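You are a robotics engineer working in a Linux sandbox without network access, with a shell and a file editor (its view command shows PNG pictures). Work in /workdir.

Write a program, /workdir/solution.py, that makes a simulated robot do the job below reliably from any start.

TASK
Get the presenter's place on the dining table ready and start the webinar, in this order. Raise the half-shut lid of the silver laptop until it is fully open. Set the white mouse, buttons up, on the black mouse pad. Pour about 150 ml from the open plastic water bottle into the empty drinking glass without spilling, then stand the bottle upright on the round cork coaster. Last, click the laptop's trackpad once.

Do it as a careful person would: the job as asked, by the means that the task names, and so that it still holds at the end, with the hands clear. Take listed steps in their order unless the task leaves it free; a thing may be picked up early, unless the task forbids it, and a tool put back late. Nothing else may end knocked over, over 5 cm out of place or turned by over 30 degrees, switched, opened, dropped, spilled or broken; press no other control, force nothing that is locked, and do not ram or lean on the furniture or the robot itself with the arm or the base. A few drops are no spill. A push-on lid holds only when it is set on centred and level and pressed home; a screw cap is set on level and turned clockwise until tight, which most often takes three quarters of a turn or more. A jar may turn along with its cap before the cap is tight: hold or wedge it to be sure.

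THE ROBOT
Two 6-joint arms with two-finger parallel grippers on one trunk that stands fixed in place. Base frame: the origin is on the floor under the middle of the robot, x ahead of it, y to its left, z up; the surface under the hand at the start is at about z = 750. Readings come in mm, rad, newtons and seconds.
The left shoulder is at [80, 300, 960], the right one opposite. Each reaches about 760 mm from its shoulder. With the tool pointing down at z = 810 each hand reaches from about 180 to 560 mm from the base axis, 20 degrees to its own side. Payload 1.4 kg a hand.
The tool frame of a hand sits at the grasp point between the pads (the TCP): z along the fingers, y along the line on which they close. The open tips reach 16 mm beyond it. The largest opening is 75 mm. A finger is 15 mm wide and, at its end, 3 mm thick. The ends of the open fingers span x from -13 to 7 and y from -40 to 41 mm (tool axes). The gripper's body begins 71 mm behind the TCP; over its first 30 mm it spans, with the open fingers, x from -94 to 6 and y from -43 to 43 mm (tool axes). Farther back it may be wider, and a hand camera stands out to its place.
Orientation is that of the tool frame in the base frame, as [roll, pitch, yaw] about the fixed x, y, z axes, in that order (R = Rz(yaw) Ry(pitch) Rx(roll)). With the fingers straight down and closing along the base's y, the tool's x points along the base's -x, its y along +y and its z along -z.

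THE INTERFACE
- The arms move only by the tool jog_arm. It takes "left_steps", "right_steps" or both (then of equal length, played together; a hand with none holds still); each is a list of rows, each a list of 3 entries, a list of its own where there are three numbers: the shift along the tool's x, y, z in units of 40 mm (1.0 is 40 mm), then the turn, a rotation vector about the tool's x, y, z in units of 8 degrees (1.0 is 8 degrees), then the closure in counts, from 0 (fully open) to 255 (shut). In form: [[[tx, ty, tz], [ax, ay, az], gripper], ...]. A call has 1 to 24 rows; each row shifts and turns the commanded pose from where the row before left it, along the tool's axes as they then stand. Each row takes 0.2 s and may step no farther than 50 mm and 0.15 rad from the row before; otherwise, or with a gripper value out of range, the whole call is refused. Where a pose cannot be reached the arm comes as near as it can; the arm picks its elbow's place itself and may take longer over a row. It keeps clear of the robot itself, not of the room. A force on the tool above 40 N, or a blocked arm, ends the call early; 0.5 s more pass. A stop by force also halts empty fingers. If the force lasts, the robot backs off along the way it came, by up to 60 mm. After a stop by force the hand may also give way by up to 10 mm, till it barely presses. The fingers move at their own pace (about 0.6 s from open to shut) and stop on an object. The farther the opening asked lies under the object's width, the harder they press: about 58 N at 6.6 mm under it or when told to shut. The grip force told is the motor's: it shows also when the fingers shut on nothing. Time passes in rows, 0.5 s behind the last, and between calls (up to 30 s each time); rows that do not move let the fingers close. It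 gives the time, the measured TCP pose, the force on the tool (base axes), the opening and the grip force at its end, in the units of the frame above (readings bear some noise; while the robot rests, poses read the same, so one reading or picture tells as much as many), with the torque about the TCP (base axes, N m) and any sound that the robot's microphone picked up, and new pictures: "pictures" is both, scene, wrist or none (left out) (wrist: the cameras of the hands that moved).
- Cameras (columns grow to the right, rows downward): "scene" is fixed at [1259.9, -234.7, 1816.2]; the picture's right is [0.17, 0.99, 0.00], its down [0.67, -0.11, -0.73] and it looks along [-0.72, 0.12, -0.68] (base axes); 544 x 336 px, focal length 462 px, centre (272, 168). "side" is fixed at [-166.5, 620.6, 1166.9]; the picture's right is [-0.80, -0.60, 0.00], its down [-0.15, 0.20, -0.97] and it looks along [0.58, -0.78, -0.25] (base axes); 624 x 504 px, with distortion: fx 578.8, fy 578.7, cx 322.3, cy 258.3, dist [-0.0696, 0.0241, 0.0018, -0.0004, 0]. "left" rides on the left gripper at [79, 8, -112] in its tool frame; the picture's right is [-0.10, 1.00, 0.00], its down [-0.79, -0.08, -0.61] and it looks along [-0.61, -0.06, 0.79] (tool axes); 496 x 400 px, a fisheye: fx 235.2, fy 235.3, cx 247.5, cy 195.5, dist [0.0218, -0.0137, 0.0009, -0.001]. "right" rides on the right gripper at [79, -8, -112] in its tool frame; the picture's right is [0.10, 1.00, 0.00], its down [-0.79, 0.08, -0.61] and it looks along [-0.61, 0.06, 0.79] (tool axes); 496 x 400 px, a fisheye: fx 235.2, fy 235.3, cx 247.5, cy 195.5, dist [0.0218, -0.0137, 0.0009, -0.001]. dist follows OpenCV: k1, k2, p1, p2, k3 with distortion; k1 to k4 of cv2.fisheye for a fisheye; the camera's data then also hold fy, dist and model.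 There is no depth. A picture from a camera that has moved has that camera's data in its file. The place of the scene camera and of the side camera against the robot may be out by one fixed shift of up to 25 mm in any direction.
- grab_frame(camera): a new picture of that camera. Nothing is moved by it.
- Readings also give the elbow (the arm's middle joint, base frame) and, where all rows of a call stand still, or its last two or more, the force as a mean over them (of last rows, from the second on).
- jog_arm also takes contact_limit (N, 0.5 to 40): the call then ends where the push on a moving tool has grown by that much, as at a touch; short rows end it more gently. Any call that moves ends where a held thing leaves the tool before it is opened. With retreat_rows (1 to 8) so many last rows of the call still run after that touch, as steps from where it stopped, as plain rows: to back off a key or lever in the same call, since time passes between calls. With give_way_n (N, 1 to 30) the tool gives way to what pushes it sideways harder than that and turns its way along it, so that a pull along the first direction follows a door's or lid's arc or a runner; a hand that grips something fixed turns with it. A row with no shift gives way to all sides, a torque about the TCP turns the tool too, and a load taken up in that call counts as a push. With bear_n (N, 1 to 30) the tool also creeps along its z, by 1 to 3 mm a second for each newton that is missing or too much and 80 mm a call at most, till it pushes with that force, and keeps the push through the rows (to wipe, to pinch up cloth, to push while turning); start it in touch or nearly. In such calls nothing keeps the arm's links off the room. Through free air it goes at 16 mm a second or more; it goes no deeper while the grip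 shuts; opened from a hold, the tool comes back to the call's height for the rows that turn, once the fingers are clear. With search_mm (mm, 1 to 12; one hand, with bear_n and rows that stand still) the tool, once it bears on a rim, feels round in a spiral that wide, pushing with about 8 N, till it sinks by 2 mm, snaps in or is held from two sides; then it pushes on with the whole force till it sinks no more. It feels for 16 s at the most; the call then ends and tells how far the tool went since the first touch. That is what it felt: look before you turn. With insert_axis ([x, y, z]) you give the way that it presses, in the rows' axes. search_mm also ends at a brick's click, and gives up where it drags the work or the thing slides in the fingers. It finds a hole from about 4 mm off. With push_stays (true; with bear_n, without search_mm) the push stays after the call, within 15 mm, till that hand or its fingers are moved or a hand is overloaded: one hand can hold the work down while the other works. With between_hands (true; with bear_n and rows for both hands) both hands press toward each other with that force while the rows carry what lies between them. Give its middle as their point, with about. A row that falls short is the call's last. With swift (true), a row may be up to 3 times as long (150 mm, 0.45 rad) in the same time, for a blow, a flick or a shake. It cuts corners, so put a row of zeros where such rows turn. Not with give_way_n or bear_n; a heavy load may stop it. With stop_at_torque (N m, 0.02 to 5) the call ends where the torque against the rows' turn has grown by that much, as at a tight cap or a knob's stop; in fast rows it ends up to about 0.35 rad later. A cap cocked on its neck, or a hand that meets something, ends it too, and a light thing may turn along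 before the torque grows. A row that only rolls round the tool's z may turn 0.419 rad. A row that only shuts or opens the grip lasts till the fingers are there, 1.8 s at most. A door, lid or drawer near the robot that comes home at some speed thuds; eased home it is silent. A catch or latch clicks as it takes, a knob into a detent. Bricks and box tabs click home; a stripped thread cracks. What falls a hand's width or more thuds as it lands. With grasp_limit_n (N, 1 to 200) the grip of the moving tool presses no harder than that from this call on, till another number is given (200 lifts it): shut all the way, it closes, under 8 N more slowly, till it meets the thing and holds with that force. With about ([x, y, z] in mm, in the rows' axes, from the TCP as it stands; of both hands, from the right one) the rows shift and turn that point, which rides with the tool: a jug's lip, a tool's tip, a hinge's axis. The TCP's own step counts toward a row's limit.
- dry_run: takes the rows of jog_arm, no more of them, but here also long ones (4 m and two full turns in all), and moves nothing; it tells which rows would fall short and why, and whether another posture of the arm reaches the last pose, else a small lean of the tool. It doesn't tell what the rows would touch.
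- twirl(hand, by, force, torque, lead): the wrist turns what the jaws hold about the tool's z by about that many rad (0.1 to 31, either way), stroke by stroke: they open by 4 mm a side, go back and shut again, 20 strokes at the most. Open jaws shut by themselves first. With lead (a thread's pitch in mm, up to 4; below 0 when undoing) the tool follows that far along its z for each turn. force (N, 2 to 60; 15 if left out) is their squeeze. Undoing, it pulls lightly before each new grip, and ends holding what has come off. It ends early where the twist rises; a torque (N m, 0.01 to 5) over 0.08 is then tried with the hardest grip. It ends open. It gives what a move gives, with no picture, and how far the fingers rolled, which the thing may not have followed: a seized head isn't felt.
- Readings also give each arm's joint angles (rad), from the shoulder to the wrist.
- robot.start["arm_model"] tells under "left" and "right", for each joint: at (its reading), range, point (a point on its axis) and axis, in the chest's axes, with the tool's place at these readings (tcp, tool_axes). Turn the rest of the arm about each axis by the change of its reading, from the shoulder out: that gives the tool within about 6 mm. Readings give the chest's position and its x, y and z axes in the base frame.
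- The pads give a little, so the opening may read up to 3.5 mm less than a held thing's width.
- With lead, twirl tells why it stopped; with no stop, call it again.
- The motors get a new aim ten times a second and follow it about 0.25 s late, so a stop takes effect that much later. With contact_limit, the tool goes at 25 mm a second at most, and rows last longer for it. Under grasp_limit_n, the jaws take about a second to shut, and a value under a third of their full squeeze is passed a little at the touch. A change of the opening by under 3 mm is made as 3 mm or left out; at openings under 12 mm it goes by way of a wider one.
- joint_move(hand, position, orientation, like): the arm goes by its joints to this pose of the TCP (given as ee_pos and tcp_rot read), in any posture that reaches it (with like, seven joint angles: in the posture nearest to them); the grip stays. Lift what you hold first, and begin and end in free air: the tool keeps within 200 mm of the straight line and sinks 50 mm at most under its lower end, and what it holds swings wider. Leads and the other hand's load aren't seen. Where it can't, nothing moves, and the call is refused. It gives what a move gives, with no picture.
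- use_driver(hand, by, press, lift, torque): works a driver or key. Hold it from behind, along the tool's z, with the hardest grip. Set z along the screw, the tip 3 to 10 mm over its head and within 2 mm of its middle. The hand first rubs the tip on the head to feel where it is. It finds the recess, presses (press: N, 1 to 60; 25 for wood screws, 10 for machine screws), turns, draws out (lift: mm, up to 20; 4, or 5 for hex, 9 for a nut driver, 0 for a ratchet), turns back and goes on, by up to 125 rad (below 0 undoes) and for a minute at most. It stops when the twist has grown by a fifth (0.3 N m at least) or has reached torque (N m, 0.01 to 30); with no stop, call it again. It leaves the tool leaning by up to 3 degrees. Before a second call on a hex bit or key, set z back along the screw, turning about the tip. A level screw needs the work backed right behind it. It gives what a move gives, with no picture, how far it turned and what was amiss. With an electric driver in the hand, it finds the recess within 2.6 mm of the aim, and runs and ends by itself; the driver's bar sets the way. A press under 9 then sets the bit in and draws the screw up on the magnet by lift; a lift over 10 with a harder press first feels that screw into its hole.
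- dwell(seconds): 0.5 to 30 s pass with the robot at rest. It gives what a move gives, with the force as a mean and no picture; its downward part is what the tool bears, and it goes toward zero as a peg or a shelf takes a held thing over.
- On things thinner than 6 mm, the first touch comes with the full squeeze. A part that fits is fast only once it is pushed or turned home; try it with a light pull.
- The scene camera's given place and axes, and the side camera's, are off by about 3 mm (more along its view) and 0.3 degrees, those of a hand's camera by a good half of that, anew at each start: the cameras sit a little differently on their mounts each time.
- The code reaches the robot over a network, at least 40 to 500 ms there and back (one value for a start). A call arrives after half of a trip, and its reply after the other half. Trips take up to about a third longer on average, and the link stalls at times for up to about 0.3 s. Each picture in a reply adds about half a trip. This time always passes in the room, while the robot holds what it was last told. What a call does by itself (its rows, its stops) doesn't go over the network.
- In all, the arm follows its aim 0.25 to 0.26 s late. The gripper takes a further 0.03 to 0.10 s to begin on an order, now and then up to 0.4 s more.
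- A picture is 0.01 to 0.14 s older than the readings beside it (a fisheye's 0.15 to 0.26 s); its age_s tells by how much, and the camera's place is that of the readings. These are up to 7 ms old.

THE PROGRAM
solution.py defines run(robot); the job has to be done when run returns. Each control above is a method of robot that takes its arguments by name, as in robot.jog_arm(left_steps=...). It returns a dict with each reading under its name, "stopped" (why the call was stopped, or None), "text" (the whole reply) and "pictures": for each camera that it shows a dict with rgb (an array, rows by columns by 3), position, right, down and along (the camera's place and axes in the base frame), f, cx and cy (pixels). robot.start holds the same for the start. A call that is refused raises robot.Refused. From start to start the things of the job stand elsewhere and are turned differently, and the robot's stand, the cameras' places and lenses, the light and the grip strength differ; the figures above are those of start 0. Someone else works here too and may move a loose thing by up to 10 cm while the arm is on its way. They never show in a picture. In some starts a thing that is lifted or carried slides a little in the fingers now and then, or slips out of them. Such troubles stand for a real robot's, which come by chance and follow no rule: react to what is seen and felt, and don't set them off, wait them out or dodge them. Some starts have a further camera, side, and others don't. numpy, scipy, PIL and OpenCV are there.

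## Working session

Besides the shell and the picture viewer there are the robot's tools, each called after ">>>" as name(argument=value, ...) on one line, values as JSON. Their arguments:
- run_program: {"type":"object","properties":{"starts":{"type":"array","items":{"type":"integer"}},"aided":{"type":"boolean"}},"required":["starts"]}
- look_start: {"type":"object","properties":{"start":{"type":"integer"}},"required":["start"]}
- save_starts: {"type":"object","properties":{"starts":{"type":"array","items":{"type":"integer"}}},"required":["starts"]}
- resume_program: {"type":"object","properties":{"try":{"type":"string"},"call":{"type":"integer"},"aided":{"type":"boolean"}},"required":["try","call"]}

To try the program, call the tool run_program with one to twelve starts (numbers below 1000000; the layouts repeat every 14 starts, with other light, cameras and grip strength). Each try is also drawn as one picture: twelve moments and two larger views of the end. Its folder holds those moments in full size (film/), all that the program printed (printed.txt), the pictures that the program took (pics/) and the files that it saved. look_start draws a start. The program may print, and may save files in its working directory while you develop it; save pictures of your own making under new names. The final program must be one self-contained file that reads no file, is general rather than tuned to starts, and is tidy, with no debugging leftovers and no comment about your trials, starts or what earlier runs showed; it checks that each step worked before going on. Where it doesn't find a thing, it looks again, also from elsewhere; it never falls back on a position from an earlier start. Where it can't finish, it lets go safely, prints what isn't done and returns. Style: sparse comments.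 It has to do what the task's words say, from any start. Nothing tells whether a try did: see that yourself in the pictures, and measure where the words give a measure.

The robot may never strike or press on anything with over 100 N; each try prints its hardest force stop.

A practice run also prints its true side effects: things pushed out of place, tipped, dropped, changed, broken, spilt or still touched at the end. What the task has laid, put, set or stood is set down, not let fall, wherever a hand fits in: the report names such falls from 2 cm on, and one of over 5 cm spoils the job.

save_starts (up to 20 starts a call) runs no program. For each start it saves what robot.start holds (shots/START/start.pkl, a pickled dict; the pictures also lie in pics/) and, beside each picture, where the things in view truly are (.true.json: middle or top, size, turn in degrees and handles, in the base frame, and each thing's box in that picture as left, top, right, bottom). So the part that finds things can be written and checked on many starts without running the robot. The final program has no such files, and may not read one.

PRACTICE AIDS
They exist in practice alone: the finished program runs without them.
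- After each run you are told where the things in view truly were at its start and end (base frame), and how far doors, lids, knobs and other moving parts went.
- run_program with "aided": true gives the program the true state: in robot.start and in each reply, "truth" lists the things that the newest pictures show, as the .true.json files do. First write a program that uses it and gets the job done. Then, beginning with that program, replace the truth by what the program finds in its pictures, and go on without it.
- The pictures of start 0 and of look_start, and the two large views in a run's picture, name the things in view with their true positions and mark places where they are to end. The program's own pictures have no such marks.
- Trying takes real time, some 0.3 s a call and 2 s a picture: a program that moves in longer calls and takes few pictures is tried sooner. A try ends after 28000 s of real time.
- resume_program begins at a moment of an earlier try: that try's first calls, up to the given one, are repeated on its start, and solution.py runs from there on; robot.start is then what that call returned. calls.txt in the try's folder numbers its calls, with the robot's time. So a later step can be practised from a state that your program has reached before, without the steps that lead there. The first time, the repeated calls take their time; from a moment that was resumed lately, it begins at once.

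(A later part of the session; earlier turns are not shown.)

View /workdir/view/a.png

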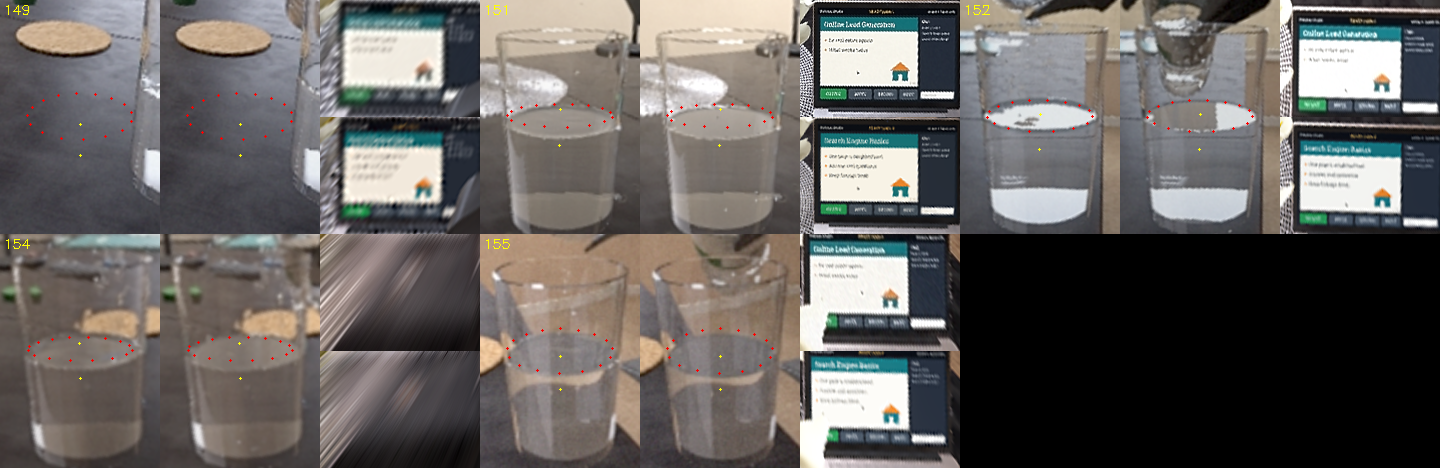

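>>> run_program(starts=[159,160,161,162,163,164,165,166,167,168,169,170])

```text
start 159: the program ran to its end; ended at 539 s after 398 calls; force stops 0; side effects: none; picture: runs/044_start159/film.png
truly, at the start (base frame, mm): laptop lid middle [646.0, 111.0, 847.0], turned to 44.8 degrees (shut 0.0, open 105.0); computer mouse middle [334.0, -76.0, 764.0], turned 81.0 degrees; mouse pad middle [374.0, 202.0, 762.0], turned 0.0 degrees; water bottle middle [526.0, -135.0, 856.0], turned -86.0 degrees; drinking glass middle [353.0, -187.0, 805.0], turned -109.0 degrees; cork coaster middle [422.0, -397.0, 753.0], turned 100.0 degrees; trackpad middle [701.0, 209.0, 765.0], slid to -0.0 (shut 0.0, open 1.0); right arrow key middle [556.0, 215.0, 764.0], slid to -0.0 (shut 0.0, open 2.0); delete key middle [523.0, 145.0, 764.0], slid to -0.0 (shut 0.0, open 2.0); down arrow key middle [573.0, 205.0, 764.0], slid to -0.0 (shut 0.0, open 2.0); lid middle [600.0, -400.0, 756.0], turned 0.0 degrees; left mouse button middle [306.0, -87.0, 767.0], slid to -0.0 (shut 0.0, open 1.0); mouse wheel middle [309.0, -72.0, 768.0], turned to 0.0 degrees (shut 0.0, open 360.0); right mouse button middle [311.0, -56.0, 767.0], slid to -0.0 (shut 0.0, open 1.0); laptop middle [667.0, 149.0, 758.0], turned 151.0 degrees; slide clicker middle [600.0, -550.0, 759.0], turned 0.0 degrees
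truly, at the end (base frame, mm): laptop lid middle [589.0, 10.0, 869.0], turned to 107.4 degrees (shut 0.0, open 105.0); computer mouse middle [366.0, 183.0, 768.0], turned 90.0 degrees; mouse pad middle [374.0, 202.0, 762.0], turned 0.0 degrees; water bottle middle [428.0, -399.0, 862.0], turned -112.0 degrees; drinking glass middle [441.0, -184.0, 805.0], turned -105.0 degrees; cork coaster middle [422.0, -397.0, 753.0], turned 100.0 degrees; trackpad middle [701.0, 207.0, 766.0], slid to -0.0 (shut 0.0, open 1.0); right mouse button middle [341.0, 199.0, 771.0], slid to -0.0 (shut 0.0, open 1.0); left mouse button middle [341.0, 168.0, 771.0], slid to -0.0 (shut 0.0, open 1.0); backslash key middle [527.0, 163.0, 765.0], slid to -0.0 (shut 0.0, open 2.0); power key middle [510.0, 132.0, 765.0], slid to -0.0 (shut 0.0, open 2.0); right arrow key middle [556.0, 213.0, 765.0], slid to -0.0 (shut 0.0, open 2.0); delete key middle [522.0, 144.0, 765.0], slid to -0.0 (shut 0.0, open 2.0); enter key middle [543.0, 176.0, 765.0], slid to -0.0 (shut 0.0, open 2.0); right shift key middle [557.0, 191.0, 765.0], slid to -0.0 (shut 0.0, open 2.0); right bracket key middle [544.0, 154.0, 765.0], slid to -0.0 (shut 0.0, open 2.0)
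truly, parts that move: laptop lid turns from 0 (shut) to 105 (open) degrees: 44.8 at the start, 44.8 to 107.4 on the way, 107.4 at the end; trackpad slides from 0 (shut) to 1 (open) mm: -0 at the start, -0 to 1 on the way, -0 at the end; right arrow key slides from 0 (shut) to 2 (open) mm: -0 at the start, -0 to -0 on the way, -0 at the end; delete key slides from 0 (shut) to 2 (open) mm: -0 at the start, -0 to -0 on the way, -0 at the end; down arrow key slides from 0 (shut) to 2 (open) mm: -0 at the start, -0 to -0 on the way, -0 at the end; left mouse button slides from 0 (shut) to 1 (open) mm: -0 at the start, -0 to -0 on the way, -0 at the end; mouse wheel turns from 0 (shut) to 360 (open) degrees: 0 at the start, 0 to 0 on the way, 0 at the end; right mouse button slides from 0 (shut) to 1 (open) mm: -0 at the start, -0 to -0 on the way, -0 at the end
Trying anew to pour the water: the glass has moved
All done, with about 151 ml in the glass.

start 160: the program ran to its end; ended at 577 s after 420 calls; force stops 0; side effects: none; picture: runs/044_start160/film.png
truly, at the start (base frame, mm): laptop lid middle [596.0, 61.0, 847.0], turned to 44.8 degrees (shut 0.0, open 105.0); computer mouse middle [275.0, -92.0, 764.0], turned 54.0 degrees; mouse pad middle [324.0, 152.0, 762.0], turned 0.0 degrees; water bottle middle [556.0, -306.0, 856.0], turned 162.0 degrees; drinking glass middle [425.0, -151.0, 805.0], turned -88.0 degrees; cork coaster middle [310.0, -366.0, 753.0], turned -179.0 degrees; trackpad middle [651.0, 159.0, 765.0], slid to -0.0 (shut 0.0, open 1.0); right arrow key middle [506.0, 165.0, 764.0], slid to -0.0 (shut 0.0, open 2.0); down arrow key middle [523.0, 155.0, 764.0], slid to -0.0 (shut 0.0, open 2.0); right shift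 key middle [507.0, 142.0, 764.0], slid to -0.0 (shut 0.0, open 2.0); enter key middle [493.0, 128.0, 764.0], slid to -0.0 (shut 0.0, open 2.0); backslash key middle [478.0, 115.0, 764.0], slid to -0.0 (shut 0.0, open 2.0); up arrow key middle [539.0, 146.0, 764.0], slid to -0.0 (shut 0.0, open 2.0); lid middle [550.0, -450.0, 756.0], turned 0.0 degrees; right bracket key middle [495.0, 105.0, 764.0], slid to -0.0 (shut 0.0, open 2.0); delete key middle [473.0, 95.0, 764.0], slid to -0.0 (shut 0.0, open 2.0)
truly, at the end (base frame, mm): laptop lid middle [539.0, -39.0, 869.0], turned to 107.2 degrees (shut 0.0, open 105.0); computer mouse middle [318.0, 135.0, 768.0], turned 106.0 degrees; mouse pad middle [324.0, 152.0, 762.0], turned 0.0 degrees; water bottle middle [311.0, -365.0, 862.0], turned 98.0 degrees; drinking glass middle [425.0, -151.0, 805.0], turned -88.0 degrees; cork coaster middle [310.0, -366.0, 753.0], turned -179.0 degrees; trackpad middle [651.0, 157.0, 766.0], slid to -0.0 (shut 0.0, open 1.0); right mouse button middle [289.0, 143.0, 771.0], slid to -0.0 (shut 0.0, open 1.0); mouse wheel middle [293.0, 128.0, 772.0], turned to 0.0 degrees (shut 0.0, open 360.0); left mouse button middle [297.0, 113.0, 771.0], slid to -0.0 (shut 0.0, open 1.0); right arrow key middle [506.0, 164.0, 765.0], slid to -0.0 (shut 0.0, open 2.0); backslash key middle [477.0, 114.0, 765.0], slid to -0.0 (shut 0.0, open 2.0); enter key middle [493.0, 127.0, 765.0], slid to -0.0 (shut 0.0, open 2.0); right shift key middle [507.0, 141.0, 765.0], slid to -0.0 (shut 0.0, open 2.0); delete key middle [472.0, 95.0, 765.0], slid to -0.0 (shut 0.0, open 2.0); power key middle [460.0, 82.0, 765.0], slid to -0.0 (shut 0.0, open 2.0)
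truly, parts that move: laptop lid turns from 0 (shut) to 105 (open) degrees: 44.8 at the start, 44.8 to 107.2 on the way, 107.2 at the end; trackpad slides from 0 (shut) to 1 (open) mm: -0 at the start, -0 to 1 on the way, -0 at the end; right arrow key slides from 0 (shut) to 2 (open) mm: -0 at the start, -0 to -0 on the way, -0 at the end; down arrow key slides from 0 (shut) to 2 (open) mm: -0 at the start, -0 to -0 on the way, -0 at the end; right shift key slides from 0 (shut) to 2 (open) mm: -0 at the start, -0 to -0 on the way, -0 at the end; enter key slides from 0 (shut) to 2 (open) mm: -0 at the start, -0 to -0 on the way, -0 at the end; backslash key slides from 0 (shut) to 2 (open) mm: -0 at the start, -0 to -0 on the way, -0 at the end; up arrow key slides from 0 (shut) to 2 (open) mm: -0 at the start, -0 to -0 on the way, -0 at the end
Trying anew to pour the water: the glass is no longer in its place
Trying anew to stand the bottle on the coaster: the coaster is out of sight
All done, with about 153 ml in the glass.

start 161: the program ran to its end; ended at 445 s after 342 calls; force stops 0; side effects: none; picture: runs/044_start161/film.png
truly, at the start (base frame, mm): laptop lid middle [646.0, 161.0, 847.0], turned to 44.8 degrees (shut 0.0, open 105.0); computer mouse middle [383.0, 31.0, 764.0], turned 98.0 degrees; mouse pad middle [374.0, 252.0, 762.0], turned 0.0 degrees; water bottle middle [586.0, -198.0, 856.0], turned -85.0 degrees; drinking glass middle [465.0, -70.0, 805.0], turned 8.0 degrees; cork coaster middle [379.0, -219.0, 753.0], turned 177.0 degrees; trackpad middle [701.0, 259.0, 765.0], slid to -0.0 (shut 0.0, open 1.0); backslash key middle [528.0, 215.0, 764.0], slid to -0.0 (shut 0.0, open 2.0); right arrow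 key middle [556.0, 265.0, 764.0], slid to -0.0 (shut 0.0, open 2.0); enter key middle [543.0, 228.0, 764.0], slid to -0.0 (shut 0.0, open 2.0); right shift key middle [557.0, 242.0, 764.0], slid to -0.0 (shut 0.0, open 2.0); right bracket key middle [545.0, 205.0, 764.0], slid to -0.0 (shut 0.0, open 2.0); down arrow key middle [573.0, 255.0, 764.0], slid to -0.0 (shut 0.0, open 2.0); quote key middle [566.0, 215.0, 764.0], slid to -0.0 (shut 0.0, open 2.0); left bracket key middle [561.0, 196.0, 764.0], slid to -0.0 (shut 0.0, open 2.0); up arrow key middle [589.0, 246.0, 764.0], slid to -0.0 (shut 0.0, open 2.0)
truly, at the end (base frame, mm): laptop lid middle [588.0, 60.0, 869.0], turned to 107.6 degrees (shut 0.0, open 105.0); computer mouse middle [371.0, 234.0, 768.0], turned 90.0 degrees; mouse pad middle [374.0, 252.0, 762.0], turned 0.0 degrees; water bottle middle [385.0, -221.0, 862.0], turned -43.0 degrees; drinking glass middle [465.0, -70.0, 805.0], turned 8.0 degrees; cork coaster middle [379.0, -219.0, 753.0], turned 177.0 degrees; trackpad middle [701.0, 257.0, 766.0], slid to -0.0 (shut 0.0, open 1.0); right mouse button middle [345.0, 250.0, 771.0], slid to -0.0 (shut 0.0, open 1.0); left mouse button middle [345.0, 218.0, 771.0], slid to -0.0 (shut 0.0, open 1.0); backslash key middle [527.0, 213.0, 765.0], slid to -0.0 (shut 0.0, open 2.0); delete key middle [522.0, 194.0, 765.0], slid to -0.0 (shut 0.0, open 2.0); enter key middle [543.0, 226.0, 765.0], slid to -0.0 (shut 0.0, open 2.0); louder key middle [527.0, 172.0, 765.0], slid to -0.0 (shut 0.0, open 2.0); right bracket key middle [544.0, 204.0, 765.0], slid to -0.0 (shut 0.0, open 2.0); right shift key middle [557.0, 241.0, 765.0], slid to -0.0 (shut 0.0, open 2.0); equals key middle [543.0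, 182.0, 765.0], slid to -0.0 (shut 0.0, open 2.0)
truly, parts that move: laptop lid turns from 0 (shut) to 105 (open) degrees: 44.8 at the start, 44.8 to 107.6 on the way, 107.6 at the end; trackpad slides from 0 (shut) to 1 (open) mm: -0 at the start, -0 to 1 on the way, -0 at the end; backslash key slides from 0 (shut) to 2 (open) mm: -0 at the start, -0 to -0 on the way, -0 at the end; right arrow key slides from 0 (shut) to 2 (open) mm: -0 at the start, -0 to -0 on the way, -0 at the end; enter key slides from 0 (shut) to 2 (open) mm: -0 at the start, -0 to -0 on the way, -0 at the end; right shift key slides from 0 (shut) to 2 (open) mm: -0 at the start, -0 to -0 on the way, -0 at the end; right bracket key slides from 0 (shut) to 2 (open) mm: -0 at the start, -0 to -0 on the way, -0 at the end; down arrow key slides from 0 (shut) to 2 (open) mm: -0 at the start, -0 to -0 on the way, -0 at the end
All done, with about 147 ml in the glass.

start 162: the program ran to its end; ended at 534 s after 354 calls; force stops 0; side effects: none; picture: runs/044_start162/film.png
truly, at the start (base frame, mm): laptop lid middle [596.0, 111.0, 847.0], turned to 44.8 degrees (shut 0.0, open 105.0); computer mouse middle [268.0, 0.0, 764.0], turned 167.0 degrees; mouse pad middle [324.0, 202.0, 762.0], turned 0.0 degrees; water bottle middle [574.0, -183.0, 856.0], turned -166.0 degrees; drinking glass middle [406.0, -123.0, 805.0], turned 131.0 degrees; cork coaster middle [384.0, -264.0, 753.0], turned 116.0 degrees; trackpad middle [651.0, 209.0, 765.0], slid to -0.0 (shut 0.0, open 1.0); right arrow key middle [506.0, 215.0, 764.0], slid to -0.0 (shut 0.0, open 2.0); right shift key middle [507.0, 192.0, 764.0], slid to -0.0 (shut 0.0, open 2.0); enter key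 middle [493.0, 178.0, 764.0], slid to -0.0 (shut 0.0, open 2.0); down arrow key middle [523.0, 205.0, 764.0], slid to -0.0 (shut 0.0, open 2.0); backslash key middle [478.0, 165.0, 764.0], slid to -0.0 (shut 0.0, open 2.0); delete key middle [473.0, 145.0, 764.0], slid to -0.0 (shut 0.0, open 2.0); right bracket key middle [495.0, 155.0, 764.0], slid to -0.0 (shut 0.0, open 2.0); up arrow key middle [539.0, 196.0, 764.0], slid to -0.0 (shut 0.0, open 2.0); lid middle [550.0, -400.0, 756.0], turned 0.0 degrees
truly, at the end (base frame, mm): laptop lid middle [539.0, 11.0, 869.0], turned to 107.2 degrees (shut 0.0, open 105.0); computer mouse middle [319.0, 183.0, 768.0], turned -75.0 degrees; mouse pad middle [324.0, 202.0, 762.0], turned 0.0 degrees; water bottle middle [388.0, -263.0, 862.0], turned -131.0 degrees; drinking glass middle [406.0, -123.0, 805.0], turned 131.0 degrees; cork coaster middle [384.0, -264.0, 753.0], turned 116.0 degrees; trackpad middle [651.0, 207.0, 766.0], slid to -0.0 (shut 0.0, open 1.0); left mouse button middle [340.0, 205.0, 771.0], slid to -0.0 (shut 0.0, open 1.0); right mouse button middle [348.0, 175.0, 771.0], slid to -0.0 (shut 0.0, open 1.0); backslash key middle [478.0, 164.0, 765.0], slid to -0.0 (shut 0.0, open 2.0); right arrow key middle [506.0, 214.0, 765.0], slid to -0.0 (shut 0.0, open 2.0); enter key middle [493.0, 177.0, 765.0], slid to -0.0 (shut 0.0, open 2.0); power key middle [460.0, 132.0, 765.0], slid to -0.0 (shut 0.0, open 2.0); delete key middle [472.0, 145.0, 765.0], slid to -0.0 (shut 0.0, open 2.0); right shift key middle [507.0, 191.0, 765.0], slid to -0.0 (shut 0.0, open 2.0); right bracket key middle [494.0, 154.0, 765.0], slid to -0.0 (shut 0.0, open 2.0)
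truly, parts that move: laptop lid turns from 0 (shut) to 105 (open) degrees: 44.8 at the start, 44.8 to 107.2 on the way, 107.2 at the end; trackpad slides from 0 (shut) to 1 (open) mm: -0 at the start, -0 to 1 on the way, -0 at the end; right arrow key slides from 0 (shut) to 2 (open) mm: -0 at the start, -0 to -0 on the way, -0 at the end; right shift key slides from 0 (shut) to 2 (open) mm: -0 at the start, -0 to -0 on the way, -0 at the end; enter key slides from 0 (shut) to 2 (open) mm: -0 at the start, -0 to -0 on the way, -0 at the end; down arrow key slides from 0 (shut) to 2 (open) mm: -0 at the start, -0 to -0 on the way, -0 at the end; backslash key slides from 0 (shut) to 2 (open) mm: -0 at the start, -0 to -0 on the way, -0 at the end; delete key slides from 0 (shut) to 2 (open) mm: -0 at the start, -0 to -0 on the way, -0 at the end
All done, with about 154 ml in the glass.

start 163: the program ran to its end; ended at 412 s after 351 calls; force stops 0; side effects: none; picture: runs/044_start163/film.png
truly, at the start (base frame, mm): laptop lid middle [696.0, 111.0, 847.0], turned to 44.8 degrees (shut 0.0, open 105.0); computer mouse middle [427.0, -6.0, 764.0], turned -104.0 degrees; mouse pad middle [424.0, 202.0, 762.0], turned 0.0 degrees; water bottle middle [599.0, -141.0, 856.0], turned -99.0 degrees; drinking glass middle [402.0, -96.0, 805.0], turned 88.0 degrees; cork coaster middle [550.0, -287.0, 753.0], turned 76.0 degrees; trackpad middle [751.0, 209.0, 765.0], slid to -0.0 (shut 0.0, open 1.0); right arrow key middle [606.0, 215.0, 764.0], slid to -0.0 (shut 0.0, open 2.0); down arrow key middle [623.0, 205.0, 764.0], slid to -0.0 (shut 0.0, open 2.0); up arrow key middle [639.0, 196.0, 764.0], slid to -0.0 (shut 0.0, open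 2.0); lid middle [650.0, -400.0, 756.0], turned 0.0 degrees; right mouse button middle [448.0, -27.0, 767.0], slid to -0.0 (shut 0.0, open 1.0); left mouse button middle [456.0, 3.0, 767.0], slid to -0.0 (shut 0.0, open 1.0); slide clicker middle [650.0, -550.0, 759.0], turned 0.0 degrees; clicker back button middle [656.0, -550.0, 768.0], slid to -0.0 (shut 0.0, open 2.0); laptop middle [717.0, 149.0, 758.0], turned 151.0 degrees
truly, at the end (base frame, mm): laptop lid middle [638.0, 9.0, 869.0], turned to 108.0 degrees (shut 0.0, open 105.0); computer mouse middle [416.0, 183.0, 768.0], turned -89.0 degrees; mouse pad middle [424.0, 202.0, 762.0], turned 0.0 degrees; water bottle middle [551.0, -289.0, 862.0], turned -111.0 degrees; drinking glass middle [402.0, -96.0, 805.0], turned 88.0 degrees; cork coaster middle [550.0, -287.0, 753.0], turned 76.0 degrees; trackpad middle [751.0, 207.0, 766.0], slid to -0.0 (shut 0.0, open 1.0); left mouse button middle [442.0, 199.0, 771.0], slid to -0.0 (shut 0.0, open 1.0); right mouse button middle [442.0, 167.0, 771.0], slid to -0.0 (shut 0.0, open 1.0)
truly, parts that move: laptop lid turns from 0 (shut) to 105 (open) degrees: 44.8 at the start, 44.8 to 108 on the way, 108 at the end; trackpad slides from 0 (shut) to 1 (open) mm: -0 at the start, -0 to 1 on the way, -0 at the end; right arrow key slides from 0 (shut) to 2 (open) mm: -0 at the start, -0 to -0 on the way, -0 at the end; down arrow key slides from 0 (shut) to 2 (open) mm: -0 at the start, -0 to -0 on the way, -0 at the end; up arrow key slides from 0 (shut) to 2 (open) mm: -0 at the start, -0 to -0 on the way, -0 at the end; right mouse button slides from 0 (shut) to 1 (open) mm: -0 at the start, -0 to -0 on the way, -0 at the end; left mouse button slides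 from 0 (shut) to 1 (open) mm: -0 at the start, -0 to -0 on the way, -0 at the end; clicker back button slides from 0 (shut) to 2 (open) mm: -0 at the start, -0 to -0 on the way, -0 at the end
All done, with about 145 ml in the glass.

start 164: the program ran to its end; ended at 469 s after 384 calls; force stops 0; side effects: none; picture: runs/044_start164/film.png
truly, at the start (base frame, mm): laptop lid middle [596.0, 161.0, 847.0], turned to 44.8 degrees (shut 0.0, open 105.0); computer mouse middle [303.0, 6.0, 764.0], turned 23.0 degrees; mouse pad middle [324.0, 252.0, 762.0], turned 0.0 degrees; water bottle middle [543.0, -84.0, 856.0], turned -47.0 degrees; drinking glass middle [306.0, -156.0, 805.0], turned -18.0 degrees; cork coaster middle [447.0, -231.0, 753.0], turned 160.0 degrees; trackpad middle [651.0, 259.0, 765.0], slid to -0.0 (shut 0.0, open 1.0); right arrow key middle [506.0, 265.0, 764.0], slid to -0.0 (shut 0.0, open 2.0); enter key middle [493.0, 228.0, 764.0], slid to -0.0 (shut 0.0, open 2.0); right shift key middle [507.0, 242.0, 764.0], slid to -0.0 (shut 0.0, open 2.0); down arrow key middle [523.0, 255.0, 764.0], slid to -0.0 (shut 0.0, open 2.0); quote key middle [516.0, 215.0, 764.0], slid to -0.0 (shut 0.0, open 2.0); up arrow key middle [539.0, 246.0, 764.0], slid to -0.0 (shut 0.0, open 2.0); slash key middle [534.0, 227.0, 764.0], slid to -0.0 (shut 0.0, open 2.0); lid middle [550.0, -350.0, 756.0], turned 0.0 degrees; left arrow key middle [556.0, 237.0, 764.0], slid to -0.0 (shut 0.0, open 2.0)
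truly, at the end (base frame, mm): laptop lid middle [539.0, 60.0, 869.0], turned to 107.4 degrees (shut 0.0, open 105.0); computer mouse middle [317.0, 234.0, 768.0], turned 45.0 degrees; mouse pad middle [324.0, 252.0, 762.0], turned 0.0 degrees; water bottle middle [445.0, -230.0, 862.0], turned -92.0 degrees; drinking glass middle [292.0, -218.0, 805.0], turned -21.0 degrees; cork coaster middle [447.0, -231.0, 753.0], turned 160.0 degrees; trackpad middle [651.0, 257.0, 766.0], slid to -0.0 (shut 0.0, open 1.0); right mouse button middle [310.0, 263.0, 771.0], slid to -0.0 (shut 0.0, open 1.0); left mouse button middle [288.0, 241.0, 771.0], slid to -0.0 (shut 0.0, open 1.0); power key middle [460.0, 182.0, 765.0], slid to -0.0 (shut 0.0, open 2.0); delete key middle [472.0, 195.0, 765.0], slid to -0.0 (shut 0.0, open 2.0); enter key middle [493.0, 227.0, 765.0], slid to -0.0 (shut 0.0, open 2.0); right shift key middle [507.0, 241.0, 765.0], slid to -0.0 (shut 0.0, open 2.0); louder key middle [477.0, 172.0, 765.0], slid to -0.0 (shut 0.0, open 2.0); equals key middle [493.0, 183.0, 765.0], slid to -0.0 (shut 0.0, open 2.0); quieter key middle [494.0, 162.0, 765.0], slid to -0.0 (shut 0.0, open 2.0)
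truly, parts that move: laptop lid turns from 0 (shut) to 105 (open) degrees: 44.8 at the start, 44.8 to 107.4 on the way, 107.4 at the end; trackpad slides from 0 (shut) to 1 (open) mm: -0 at the start, -0 to 1 on the way, -0 at the end; right arrow key slides from 0 (shut) to 2 (open) mm: -0 at the start, -0 to -0 on the way, -0 at the end; enter key slides from 0 (shut) to 2 (open) mm: -0 at the start, -0 to -0 on the way, -0 at the end; right shift key slides from 0 (shut) to 2 (open) mm: -0 at the start, -0 to -0 on the way, -0 at the end; down arrow key slides from 0 (shut) to 2 (open) mm: -0 at the start, -0 to -0 on the way, -0 at the end; quote key slides from 0 (shut) to 2 (open) mm: -0 at the start, -0 to -0 on the way, -0 at the end; up arrow key slides from 0 (shut) to 2 (open) mm: -0 at the start, -0 to -0 on the way, -0 at the end
Trying anew to pour the water: the glass has moved
All done, with about 153 ml in the glass.

start 165: the program ran to its end; ended at 375 s after 319 calls; force stops 0; side effects: spilled 52 ml or g; something was spilt; picture: runs/044_start165/film.png
truly, at the start (base frame, mm): laptop lid middle [596.0, 61.0, 847.0], turned to 44.8 degrees (shut 0.0, open 105.0); computer mouse middle [288.0, -90.0, 764.0], turned -53.0 degrees; mouse pad middle [324.0, 152.0, 762.0], turned 0.0 degrees; water bottle middle [569.0, -214.0, 856.0], turned 32.0 degrees; drinking glass middle [399.0, -211.0, 805.0], turned 32.0 degrees; cork coaster middle [418.0, -393.0, 753.0], turned 151.0 degrees; trackpad middle [651.0, 159.0, 765.0], slid to -0.0 (shut 0.0, open 1.0); right arrow key middle [506.0, 165.0, 764.0], slid to -0.0 (shut 0.0, open 2.0); down arrow key middle [523.0, 155.0, 764.0], slid to -0.0 (shut 0.0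, open 2.0); right shift key middle [507.0, 142.0, 764.0], slid to -0.0 (shut 0.0, open 2.0); enter key middle [493.0, 128.0, 764.0], slid to -0.0 (shut 0.0, open 2.0); backslash key middle [478.0, 115.0, 764.0], slid to -0.0 (shut 0.0, open 2.0); up arrow key middle [539.0, 146.0, 764.0], slid to -0.0 (shut 0.0, open 2.0); lid middle [550.0, -450.0, 756.0], turned 0.0 degrees; right bracket key middle [495.0, 105.0, 764.0], slid to -0.0 (shut 0.0, open 2.0); delete key middle [473.0, 95.0, 764.0], slid to -0.0 (shut 0.0, open 2.0)
truly, at the end (base frame, mm): laptop lid middle [539.0, -39.0, 869.0], turned to 106.9 degrees (shut 0.0, open 105.0); computer mouse middle [319.0, 135.0, 768.0], turned -75.0 degrees; mouse pad middle [324.0, 152.0, 762.0], turned 0.0 degrees; water bottle middle [481.0, -285.0, 856.0], turned 54.0 degrees; drinking glass middle [399.0, -211.0, 805.0], turned 32.0 degrees; cork coaster middle [418.0, -393.0, 753.0], turned 151.0 degrees; trackpad middle [651.0, 157.0, 766.0], slid to -0.0 (shut 0.0, open 1.0); left mouse button middle [339.0, 157.0, 771.0], slid to -0.0 (shut 0.0, open 1.0); right mouse button middle [347.0, 126.0, 771.0], slid to -0.0 (shut 0.0, open 1.0); right arrow key middle [506.0, 164.0, 765.0], slid to -0.0 (shut 0.0, open 2.0); backslash key middle [477.0, 114.0, 765.0], slid to -0.0 (shut 0.0, open 2.0); enter key middle [493.0, 127.0, 765.0], slid to -0.0 (shut 0.0, open 2.0); right shift key middle [507.0, 141.0, 765.0], slid to -0.0 (shut 0.0, open 2.0); delete key middle [472.0, 95.0, 765.0], slid to -0.0 (shut 0.0, open 2.0); down arrow key middle [523.0, 154.0, 765.0], slid to -0.0 (shut 0.0, open 2.0); right bracket key middle [494.0, 104.0, 765.0], slid to -0.0 (shut 0.0, open 2.0)
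truly, parts that move: laptop lid turns from 0 (shut) to 105 (open) degrees: 44.8 at the start, 44.8 to 106.9 on the way, 106.9 at the end; trackpad slides from 0 (shut) to 1 (open) mm: -0 at the start, -0 to -0 on the way, -0 at the end; right arrow key slides from 0 (shut) to 2 (open) mm: -0 at the start, -0 to -0 on the way, -0 at the end; down arrow key slides from 0 (shut) to 2 (open) mm: -0 at the start, -0 to -0 on the way, -0 at the end; right shift key slides from 0 (shut) to 2 (open) mm: -0 at the start, -0 to -0 on the way, -0 at the end; enter key slides from 0 (shut) to 2 (open) mm: -0 at the start, -0 to -0 on the way, -0 at the end; backslash key slides from 0 (shut) to 2 (open) mm: -0 at the start, -0 to -0 on the way, -0 at the end; up arrow key slides from 0 (shut) to 2 (open) mm: -0 at the start, -0 to -0 on the way, -0 at the end
Stopped: the bottle is empty
Not done: pour the water; stand the bottle on the coaster; click the trackpad

start 166: the program ran to its end; ended at 468 s after 383 calls; force stops 0; side effects: none; picture: runs/044_start166/film.png
truly, at the start (base frame, mm): laptop lid middle [646.0, 111.0, 847.0], turned to 44.8 degrees (shut 0.0, open 105.0); computer mouse middle [351.0, -46.0, 764.0], turned -114.0 degrees; mouse pad middle [374.0, 202.0, 762.0], turned 0.0 degrees; water bottle middle [543.0, -122.0, 856.0], turned 72.0 degrees; drinking glass middle [319.0, -156.0, 805.0], turned -31.0 degrees; cork coaster middle [561.0, -316.0, 753.0], turned 85.0 degrees; trackpad middle [701.0, 209.0, 765.0], slid to -0.0 (shut 0.0, open 1.0); right arrow key middle [556.0, 215.0, 764.0], slid to -0.0 (shut 0.0, open 2.0); down arrow key middle [573.0, 205.0, 764.0], slid to -0.0 (shut 0.0, open 2.0); power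 key middle [510.0, 133.0, 764.0], slid to -0.0 (shut 0.0, open 2.0); up arrow key middle [589.0, 196.0, 764.0], slid to -0.0 (shut 0.0, open 2.0); lid middle [600.0, -400.0, 756.0], turned 0.0 degrees; right mouse button middle [368.0, -71.0, 767.0], slid to -0.0 (shut 0.0, open 1.0); mouse wheel middle [374.0, -56.0, 768.0], turned to 0.0 degrees (shut 0.0, open 360.0); left mouse button middle [381.0, -42.0, 767.0], slid to -0.0 (shut 0.0, open 1.0); laptop middle [667.0, 149.0, 758.0], turned 151.0 degrees
truly, at the end (base frame, mm): laptop lid middle [590.0, 12.0, 870.0], turned to 106.4 degrees (shut 0.0, open 105.0); computer mouse middle [370.0, 182.0, 768.0], turned -91.0 degrees; mouse pad middle [374.0, 202.0, 762.0], turned 0.0 degrees; water bottle middle [561.0, -315.0, 862.0], turned 39.0 degrees; drinking glass middle [319.0, -156.0, 805.0], turned -31.0 degrees; cork coaster middle [561.0, -316.0, 753.0], turned 85.0 degrees; trackpad middle [701.0, 207.0, 766.0], slid to -0.0 (shut 0.0, open 1.0); left mouse button middle [396.0, 197.0, 771.0], slid to -0.0 (shut 0.0, open 1.0); right mouse button middle [396.0, 166.0, 771.0], slid to -0.0 (shut 0.0, open 1.0); backslash key middle [527.0, 164.0, 765.0], slid to -0.0 (shut 0.0, open 2.0); power key middle [510.0, 132.0, 765.0], slid to -0.0 (shut 0.0, open 2.0); delete key middle [522.0, 145.0, 765.0], slid to -0.0 (shut 0.0, open 2.0); enter key middle [543.0, 177.0, 765.0], slid to -0.0 (shut 0.0, open 2.0); right shift key middle [557.0, 191.0, 765.0], slid to -0.0 (shut 0.0, open 2.0); right bracket key middle [544.0, 154.0, 765.0], slid to -0.0 (shut 0.0, open 2.0); louder key middle [527.0, 122.0, 765.0], slid to -0.0 (shut 0.0, open 2.0)
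truly, parts that move: laptop lid turns from 0 (shut) to 105 (open) degrees: 44.8 at the start, 44.8 to 106.4 on the way, 106.4 at the end; trackpad slides from 0 (shut) to 1 (open) mm: -0 at the start, -0 to 1 on the way, -0 at the end; right arrow key slides from 0 (shut) to 2 (open) mm: -0 at the start, -0 to -0 on the way, -0 at the end; down arrow key slides from 0 (shut) to 2 (open) mm: -0 at the start, -0 to -0 on the way, -0 at the end; power key slides from 0 (shut) to 2 (open) mm: -0 at the start, -0 to -0 on the way, -0 at the end; up arrow key slides from 0 (shut) to 2 (open) mm: -0 at the start, -0 to -0 on the way, -0 at the end; right mouse button slides from 0 (shut) to 1 (open) mm: -0 at the start, -0 to -0 on the way, -0 at the end; mouse wheel turns from 0 (shut) to 360 (open) degrees: 0 at the start, 0 to 0 on the way, 0 at the end
All done, with about 147 ml in the glass.

start 167: the program ran to its end; ended at 541 s after 408 calls; force stops 0; side effects: none; picture: runs/044_start167/film.png
truly, at the start (base frame, mm): laptop lid middle [646.0, 161.0, 847.0], turned to 44.8 degrees (shut 0.0, open 105.0); computer mouse middle [347.0, 22.0, 764.0], turned -86.0 degrees; mouse pad middle [374.0, 252.0, 762.0], turned 0.0 degrees; water bottle middle [556.0, -56.0, 856.0], turned -10.0 degrees; drinking glass middle [355.0, -73.0, 805.0], turned 137.0 degrees; cork coaster middle [334.0, -254.0, 753.0], turned -7.0 degrees; trackpad middle [701.0, 259.0, 765.0], slid to -0.0 (shut 0.0, open 1.0); backslash key middle [528.0, 215.0, 764.0], slid to -0.0 (shut 0.0, open 2.0); delete key middle [523.0, 195.0, 764.0], slid to -0.0 (shut 0.0, open 2.0); right arrow key middle [556.0, 265.0, 764.0], slid to -0.0 (shut 0.0, open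 2.0); enter key middle [543.0, 228.0, 764.0], slid to -0.0 (shut 0.0, open 2.0); right shift key middle [557.0, 242.0, 764.0], slid to -0.0 (shut 0.0, open 2.0); right bracket key middle [545.0, 205.0, 764.0], slid to -0.0 (shut 0.0, open 2.0); down arrow key middle [573.0, 255.0, 764.0], slid to -0.0 (shut 0.0, open 2.0); quote key middle [566.0, 215.0, 764.0], slid to -0.0 (shut 0.0, open 2.0); up arrow key middle [589.0, 246.0, 764.0], slid to -0.0 (shut 0.0, open 2.0)
truly, at the end (base frame, mm): laptop lid middle [588.0, 60.0, 869.0], turned to 107.7 degrees (shut 0.0, open 105.0); computer mouse middle [369.0, 235.0, 768.0], turned 104.0 degrees; mouse pad middle [375.0, 252.0, 762.0], turned 0.0 degrees; water bottle middle [338.0, -255.0, 862.0], turned 10.0 degrees; drinking glass middle [355.0, -73.0, 805.0], turned 137.0 degrees; cork coaster middle [334.0, -254.0, 753.0], turned -7.0 degrees; trackpad middle [701.0, 257.0, 766.0], slid to -0.0 (shut 0.0, open 1.0); right mouse button middle [340.0, 244.0, 771.0], slid to -0.0 (shut 0.0, open 1.0); left mouse button middle [348.0, 214.0, 771.0], slid to -0.0 (shut 0.0, open 1.0); backslash key middle [527.0, 213.0, 765.0], slid to -0.0 (shut 0.0, open 2.0); delete key middle [522.0, 194.0, 765.0], slid to -0.0 (shut 0.0, open 2.0); enter key middle [543.0, 226.0, 765.0], slid to -0.0 (shut 0.0, open 2.0); right arrow key middle [556.0, 263.0, 765.0], slid to -0.0 (shut 0.0, open 2.0); louder key middle [527.0, 172.0, 765.0], slid to -0.0 (shut 0.0, open 2.0); right bracket key middle [544.0, 204.0, 765.0], slid to -0.0 (shut 0.0, open 2.0); right shift key middle [557.0, 241.0, 765.0], slid to -0.0 (shut 0.0, open 2.0)
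truly, parts that move: laptop lid turns from 0 (shut) to 105 (open) degrees: 44.8 at the start, 44.8 to 107.7 on the way, 107.7 at the end; trackpad slides from 0 (shut) to 1 (open) mm: -0 at the start, -0 to 1 on the way, -0 at the end; backslash key slides from 0 (shut) to 2 (open) mm: -0 at the start, -0 to -0 on the way, -0 at the end; delete key slides from 0 (shut) to 2 (open) mm: -0 at the start, -0 to -0 on the way, -0 at the end; right arrow key slides from 0 (shut) to 2 (open) mm: -0 at the start, -0 to -0 on the way, -0 at the end; enter key slides from 0 (shut) to 2 (open) mm: -0 at the start, -0 to -0 on the way, -0 at the end; right shift key slides from 0 (shut) to 2 (open) mm: -0 at the start, -0 to -0 on the way, -0 at the end; right bracket key slides from 0 (shut) to 2 (open) mm: -0 at the start, -0 to -0 on the way, -0 at the end
Trying anew to set the mouse on its pad: stopped in row 9 (left hand): the held thing left the tool; the commanded pose is now the measured one
All done, with about 156 ml in the glass.

start 168: the program ran to its end; ended at 454 s after 378 calls; force stops 0; side effects: none; picture: runs/044_start168/film.png
truly, at the start (base frame, mm): laptop lid middle [596.0, 61.0, 847.0], turned to 44.8 degrees (shut 0.0, open 105.0); computer mouse middle [275.0, -55.0, 764.0], turned -47.0 degrees; mouse pad middle [324.0, 152.0, 762.0], turned 0.0 degrees; water bottle middle [566.0, -298.0, 856.0], turned -83.0 degrees; drinking glass middle [282.0, -175.0, 805.0], turned 102.0 degrees; cork coaster middle [371.0, -409.0, 753.0], turned -109.0 degrees; trackpad middle [651.0, 159.0, 765.0], slid to -0.0 (shut 0.0, open 1.0); enter key middle [493.0, 128.0, 764.0], slid to -0.0 (shut 0.0, open 2.0); backslash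 key middle [478.0, 115.0, 764.0], slid to -0.0 (shut 0.0, open 2.0); lid middle [550.0, -450.0, 756.0], turned 0.0 degrees; right bracket key middle [495.0, 105.0, 764.0], slid to -0.0 (shut 0.0, open 2.0); delete key middle [473.0, 95.0, 764.0], slid to -0.0 (shut 0.0, open 2.0); quote key middle [516.0, 115.0, 764.0], slid to -0.0 (shut 0.0, open 2.0); power key middle [460.0, 83.0, 764.0], slid to -0.0 (shut 0.0, open 2.0); left bracket key middle [511.0, 96.0, 764.0], slid to -0.0 (shut 0.0, open 2.0); equals key middle [494.0, 84.0, 764.0], slid to -0.0 (shut 0.0, open 2.0)
truly, at the end (base frame, mm): laptop lid middle [538.0, -40.0, 869.0], turned to 107.5 degrees (shut 0.0, open 105.0); computer mouse middle [319.0, 132.0, 768.0], turned -75.0 degrees; mouse pad middle [324.0, 152.0, 762.0], turned 0.0 degrees; water bottle middle [373.0, -409.0, 862.0], turned -49.0 degrees; drinking glass middle [282.0, -175.0, 805.0], turned 102.0 degrees; cork coaster middle [371.0, -409.0, 753.0], turned -109.0 degrees; trackpad middle [651.0, 157.0, 766.0], slid to -0.0 (shut 0.0, open 1.0); left mouse button middle [340.0, 154.0, 771.0], slid to -0.0 (shut 0.0, open 1.0); right mouse button middle [348.0, 124.0, 771.0], slid to -0.0 (shut 0.0, open 1.0); backslash key middle [477.0, 113.0, 765.0], slid to -0.0 (shut 0.0, open 2.0); enter key middle [493.0, 127.0, 765.0], slid to -0.0 (shut 0.0, open 2.0); right shift key middle [507.0, 141.0, 765.0], slid to -0.0 (shut 0.0, open 2.0); delete key middle [472.0, 94.0, 765.0], slid to -0.0 (shut 0.0, open 2.0); power key middle [460.0, 82.0, 765.0], slid to -0.0 (shut 0.0, open 2.0); right bracket key middle [494.0, 104.0, 765.0], slid to -0.0 (shut 0.0, open 2.0); lid middle [550.0, -450.0, 756.0], turned 0.0 degrees
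truly, parts that move: laptop lid turns from 0 (shut) to 105 (open) degrees: 44.8 at the start, 44.8 to 107.5 on the way, 107.5 at the end; trackpad slides from 0 (shut) to 1 (open) mm: -0 at the start, -0 to 1 on the way, -0 at the end; enter key slides from 0 (shut) to 2 (open) mm: -0 at the start, -0 to -0 on the way, -0 at the end; backslash key slides from 0 (shut) to 2 (open) mm: -0 at the start, -0 to -0 on the way, -0 at the end; right bracket key slides from 0 (shut) to 2 (open) mm: -0 at the start, -0 to -0 on the way, -0 at the end; delete key slides from 0 (shut) to 2 (open) mm: -0 at the start, -0 to -0 on the way, -0 at the end; quote key slides from 0 (shut) to 2 (open) mm: -0 at the start, -0 to -0 on the way, -0 at the end; power key slides from 0 (shut) to 2 (open) mm: -0 at the start, -0 to -0 on the way, -0 at the end
All done, with about 148 ml in the glass.

start 169: the program ran to its end; ended at 463 s after 392 calls; force stops 0; side effects: none; picture: runs/044_start169/film.png
truly, at the start (base frame, mm): laptop lid middle [626.0, 288.0, 847.0], turned to 44.8 degrees (shut 0.0, open 105.0); computer mouse middle [474.0, -14.0, 764.0], turned 156.0 degrees; mouse pad middle [370.0, 160.0, 762.0], turned 45.0 degrees; water bottle middle [735.0, 30.0, 856.0], turned 84.0 degrees; drinking glass middle [614.0, -158.0, 805.0], turned 171.0 degrees; cork coaster middle [758.0, -232.0, 753.0], turned 105.0 degrees; trackpad middle [596.0, 396.0, 765.0], slid to -0.0 (shut 0.0, open 1.0); right arrow key middle [489.0, 298.0, 764.0], slid to -0.0 (shut 0.0, open 2.0); right shift key middle [505.0, 282.0, 764.0], slid to -0.0 (shut 0.0, open 2.0); down arrow key middle [507.0, 303.0, 764.0], slid to -0.0 (shut 0.0, open 2.0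); enter key middle [506.0, 262.0, 764.0], slid to -0.0 (shut 0.0, open 2.0); backslash key middle [504.0, 242.0, 764.0], slid to -0.0 (shut 0.0, open 2.0); up arrow key middle [526.0, 308.0, 764.0], slid to -0.0 (shut 0.0, open 2.0); delete key middle [514.0, 225.0, 764.0], slid to -0.0 (shut 0.0, open 2.0); right bracket key middle [523.0, 247.0, 764.0], slid to -0.0 (shut 0.0, open 2.0); power key middle [514.0, 207.0, 764.0], slid to -0.0 (shut 0.0, open 2.0)
truly, at the end (base frame, mm): laptop lid middle [657.0, 176.0, 869.0], turned to 107.3 degrees (shut 0.0, open 105.0); computer mouse middle [376.0, 146.0, 768.0], turned 135.0 degrees; mouse pad middle [370.0, 160.0, 762.0], turned 45.0 degrees; water bottle middle [757.0, -231.0, 862.0], turned 84.0 degrees; drinking glass middle [614.0, -158.0, 805.0], turned 171.0 degrees; cork coaster middle [758.0, -232.0, 753.0], turned 105.0 degrees; trackpad middle [597.0, 395.0, 766.0], slid to -0.0 (shut 0.0, open 1.0); right mouse button middle [347.0, 139.0, 771.0], slid to -0.0 (shut 0.0, open 1.0); left mouse button middle [369.0, 117.0, 771.0], slid to -0.0 (shut 0.0, open 1.0); right arrow key middle [490.0, 296.0, 765.0], slid to -0.0 (shut 0.0, open 2.0); down arrow key middle [508.0, 301.0, 765.0], slid to -0.0 (shut 0.0, open 2.0); right shift key middle [506.0, 281.0, 765.0], slid to -0.0 (shut 0.0, open 2.0); enter key middle [507.0, 261.0, 765.0], slid to -0.0 (shut 0.0, open 2.0); backslash key middle [505.0, 241.0, 765.0], slid to -0.0 (shut 0.0, open 2.0); up arrow key middle [527.0, 307.0, 765.0], slid to -0.0 (shut 0.0, open 2.0); delete key middle [515.0, 224.0, 765.0], slid to -0.0 (shut 0.0, open 2.0)
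truly, parts that move: laptop lid turns from 0 (shut) to 105 (open) degrees: 44.8 at the start, 44.8 to 107.3 on the way, 107.3 at the end; trackpad slides from 0 (shut) to 1 (open) mm: -0 at the start, -0 to 1 on the way, -0 at the end; right arrow key slides from 0 (shut) to 2 (open) mm: -0 at the start, -0 to -0 on the way, -0 at the end; right shift key slides from 0 (shut) to 2 (open) mm: -0 at the start, -0 to -0 on the way, -0 at the end; down arrow key slides from 0 (shut) to 2 (open) mm: -0 at the start, -0 to -0 on the way, -0 at the end; enter key slides from 0 (shut) to 2 (open) mm: -0 at the start, -0 to -0 on the way, -0 at the end; backslash key slides from 0 (shut) to 2 (open) mm: -0 at the start, -0 to -0 on the way, -0 at the end; up arrow key slides from 0 (shut) to 2 (open) mm: -0 at the start, -0 to -0 on the way, -0 at the end
All done, with about 150 ml in the glass.

start 170: the program ran to its end; ended at 523 s after 376 calls; force stops 0; side effects: none; picture: runs/044_start170/film.png
truly, at the start (base frame, mm): laptop lid middle [546.0, 161.0, 847.0], turned to 44.8 degrees (shut 0.0, open 105.0); computer mouse middle [240.0, 8.0, 764.0], turned 126.0 degrees; mouse pad middle [274.0, 252.0, 762.0], turned 0.0 degrees; water bottle middle [451.0, -99.0, 856.0], turned 70.0 degrees; drinking glass middle [242.0, -152.0, 805.0], turned -115.0 degrees; cork coaster middle [348.0, -339.0, 753.0], turned 43.0 degrees; trackpad middle [601.0, 259.0, 765.0], slid to -0.0 (shut 0.0, open 1.0); lid middle [500.0, -350.0, 756.0], turned 0.0 degrees; backslash key middle [428.0, 215.0, 764.0], slid to -0.0 (shut 0.0, open 2.0); right arrow key middle [456.0, 265.0, 764.0], slid to -0.0 (shut 0.0, open 2.0); enter key middle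 [443.0, 228.0, 764.0], slid to -0.0 (shut 0.0, open 2.0); right shift key middle [457.0, 242.0, 764.0], slid to -0.0 (shut 0.0, open 2.0); down arrow key middle [473.0, 255.0, 764.0], slid to -0.0 (shut 0.0, open 2.0); quote key middle [466.0, 215.0, 764.0], slid to -0.0 (shut 0.0, open 2.0); up arrow key middle [489.0, 246.0, 764.0], slid to -0.0 (shut 0.0, open 2.0); slash key middle [484.0, 227.0, 764.0], slid to -0.0 (shut 0.0, open 2.0)
truly, at the end (base frame, mm): laptop lid middle [488.0, 60.0, 869.0], turned to 107.5 degrees (shut 0.0, open 105.0); computer mouse middle [270.0, 236.0, 768.0], turned 106.0 degrees; mouse pad middle [274.0, 252.0, 762.0], turned 0.0 degrees; water bottle middle [345.0, -337.0, 862.0], turned 21.0 degrees; drinking glass middle [242.0, -152.0, 805.0], turned -115.0 degrees; cork coaster middle [348.0, -339.0, 753.0], turned 43.0 degrees; trackpad middle [601.0, 257.0, 766.0], slid to -0.0 (shut 0.0, open 1.0); right mouse button middle [241.0, 244.0, 771.0], slid to -0.0 (shut 0.0, open 1.0); left mouse button middle [250.0, 214.0, 771.0], slid to -0.0 (shut 0.0, open 1.0); backslash key middle [427.0, 214.0, 765.0], slid to -0.0 (shut 0.0, open 2.0); right arrow key middle [456.0, 264.0, 765.0], slid to -0.0 (shut 0.0, open 2.0); power key middle [410.0, 182.0, 765.0], slid to -0.0 (shut 0.0, open 2.0); delete key middle [422.0, 195.0, 765.0], slid to -0.0 (shut 0.0, open 2.0); enter key middle [443.0, 227.0, 765.0], slid to -0.0 (shut 0.0, open 2.0); right shift key middle [457.0, 241.0, 765.0], slid to -0.0 (shut 0.0, open 2.0); right bracket key middle [444.0, 204.0, 765.0], slid to -0.0 (shut 0.0, open 2.0)
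truly, parts that move: laptop lid turns from 0 (shut) to 105 (open) degrees: 44.8 at the start, 44.8 to 107.5 on the way, 107.5 at the end; trackpad slides from 0 (shut) to 1 (open) mm: -0 at the start, -0 to 1 on the way, -0 at the end; backslash key slides from 0 (shut) to 2 (open) mm: -0 at the start, -0 to -0 on the way, -0 at the end; right arrow key slides from 0 (shut) to 2 (open) mm: -0 at the start, -0 to -0 on the way, -0 at the end; enter key slides from 0 (shut) to 2 (open) mm: -0 at the start, -0 to -0 on the way, -0 at the end; right shift key slides from 0 (shut) to 2 (open) mm: -0 at the start, -0 to -0 on the way, -0 at the end; down arrow key slides from 0 (shut) to 2 (open) mm: -0 at the start, -0 to -0 on the way, -0 at the end; quote key slides from 0 (shut) to 2 (open) mm: -0 at the start, -0 to -0 on the way, -0 at the end
All done, with about 156 ml in the glass.
```

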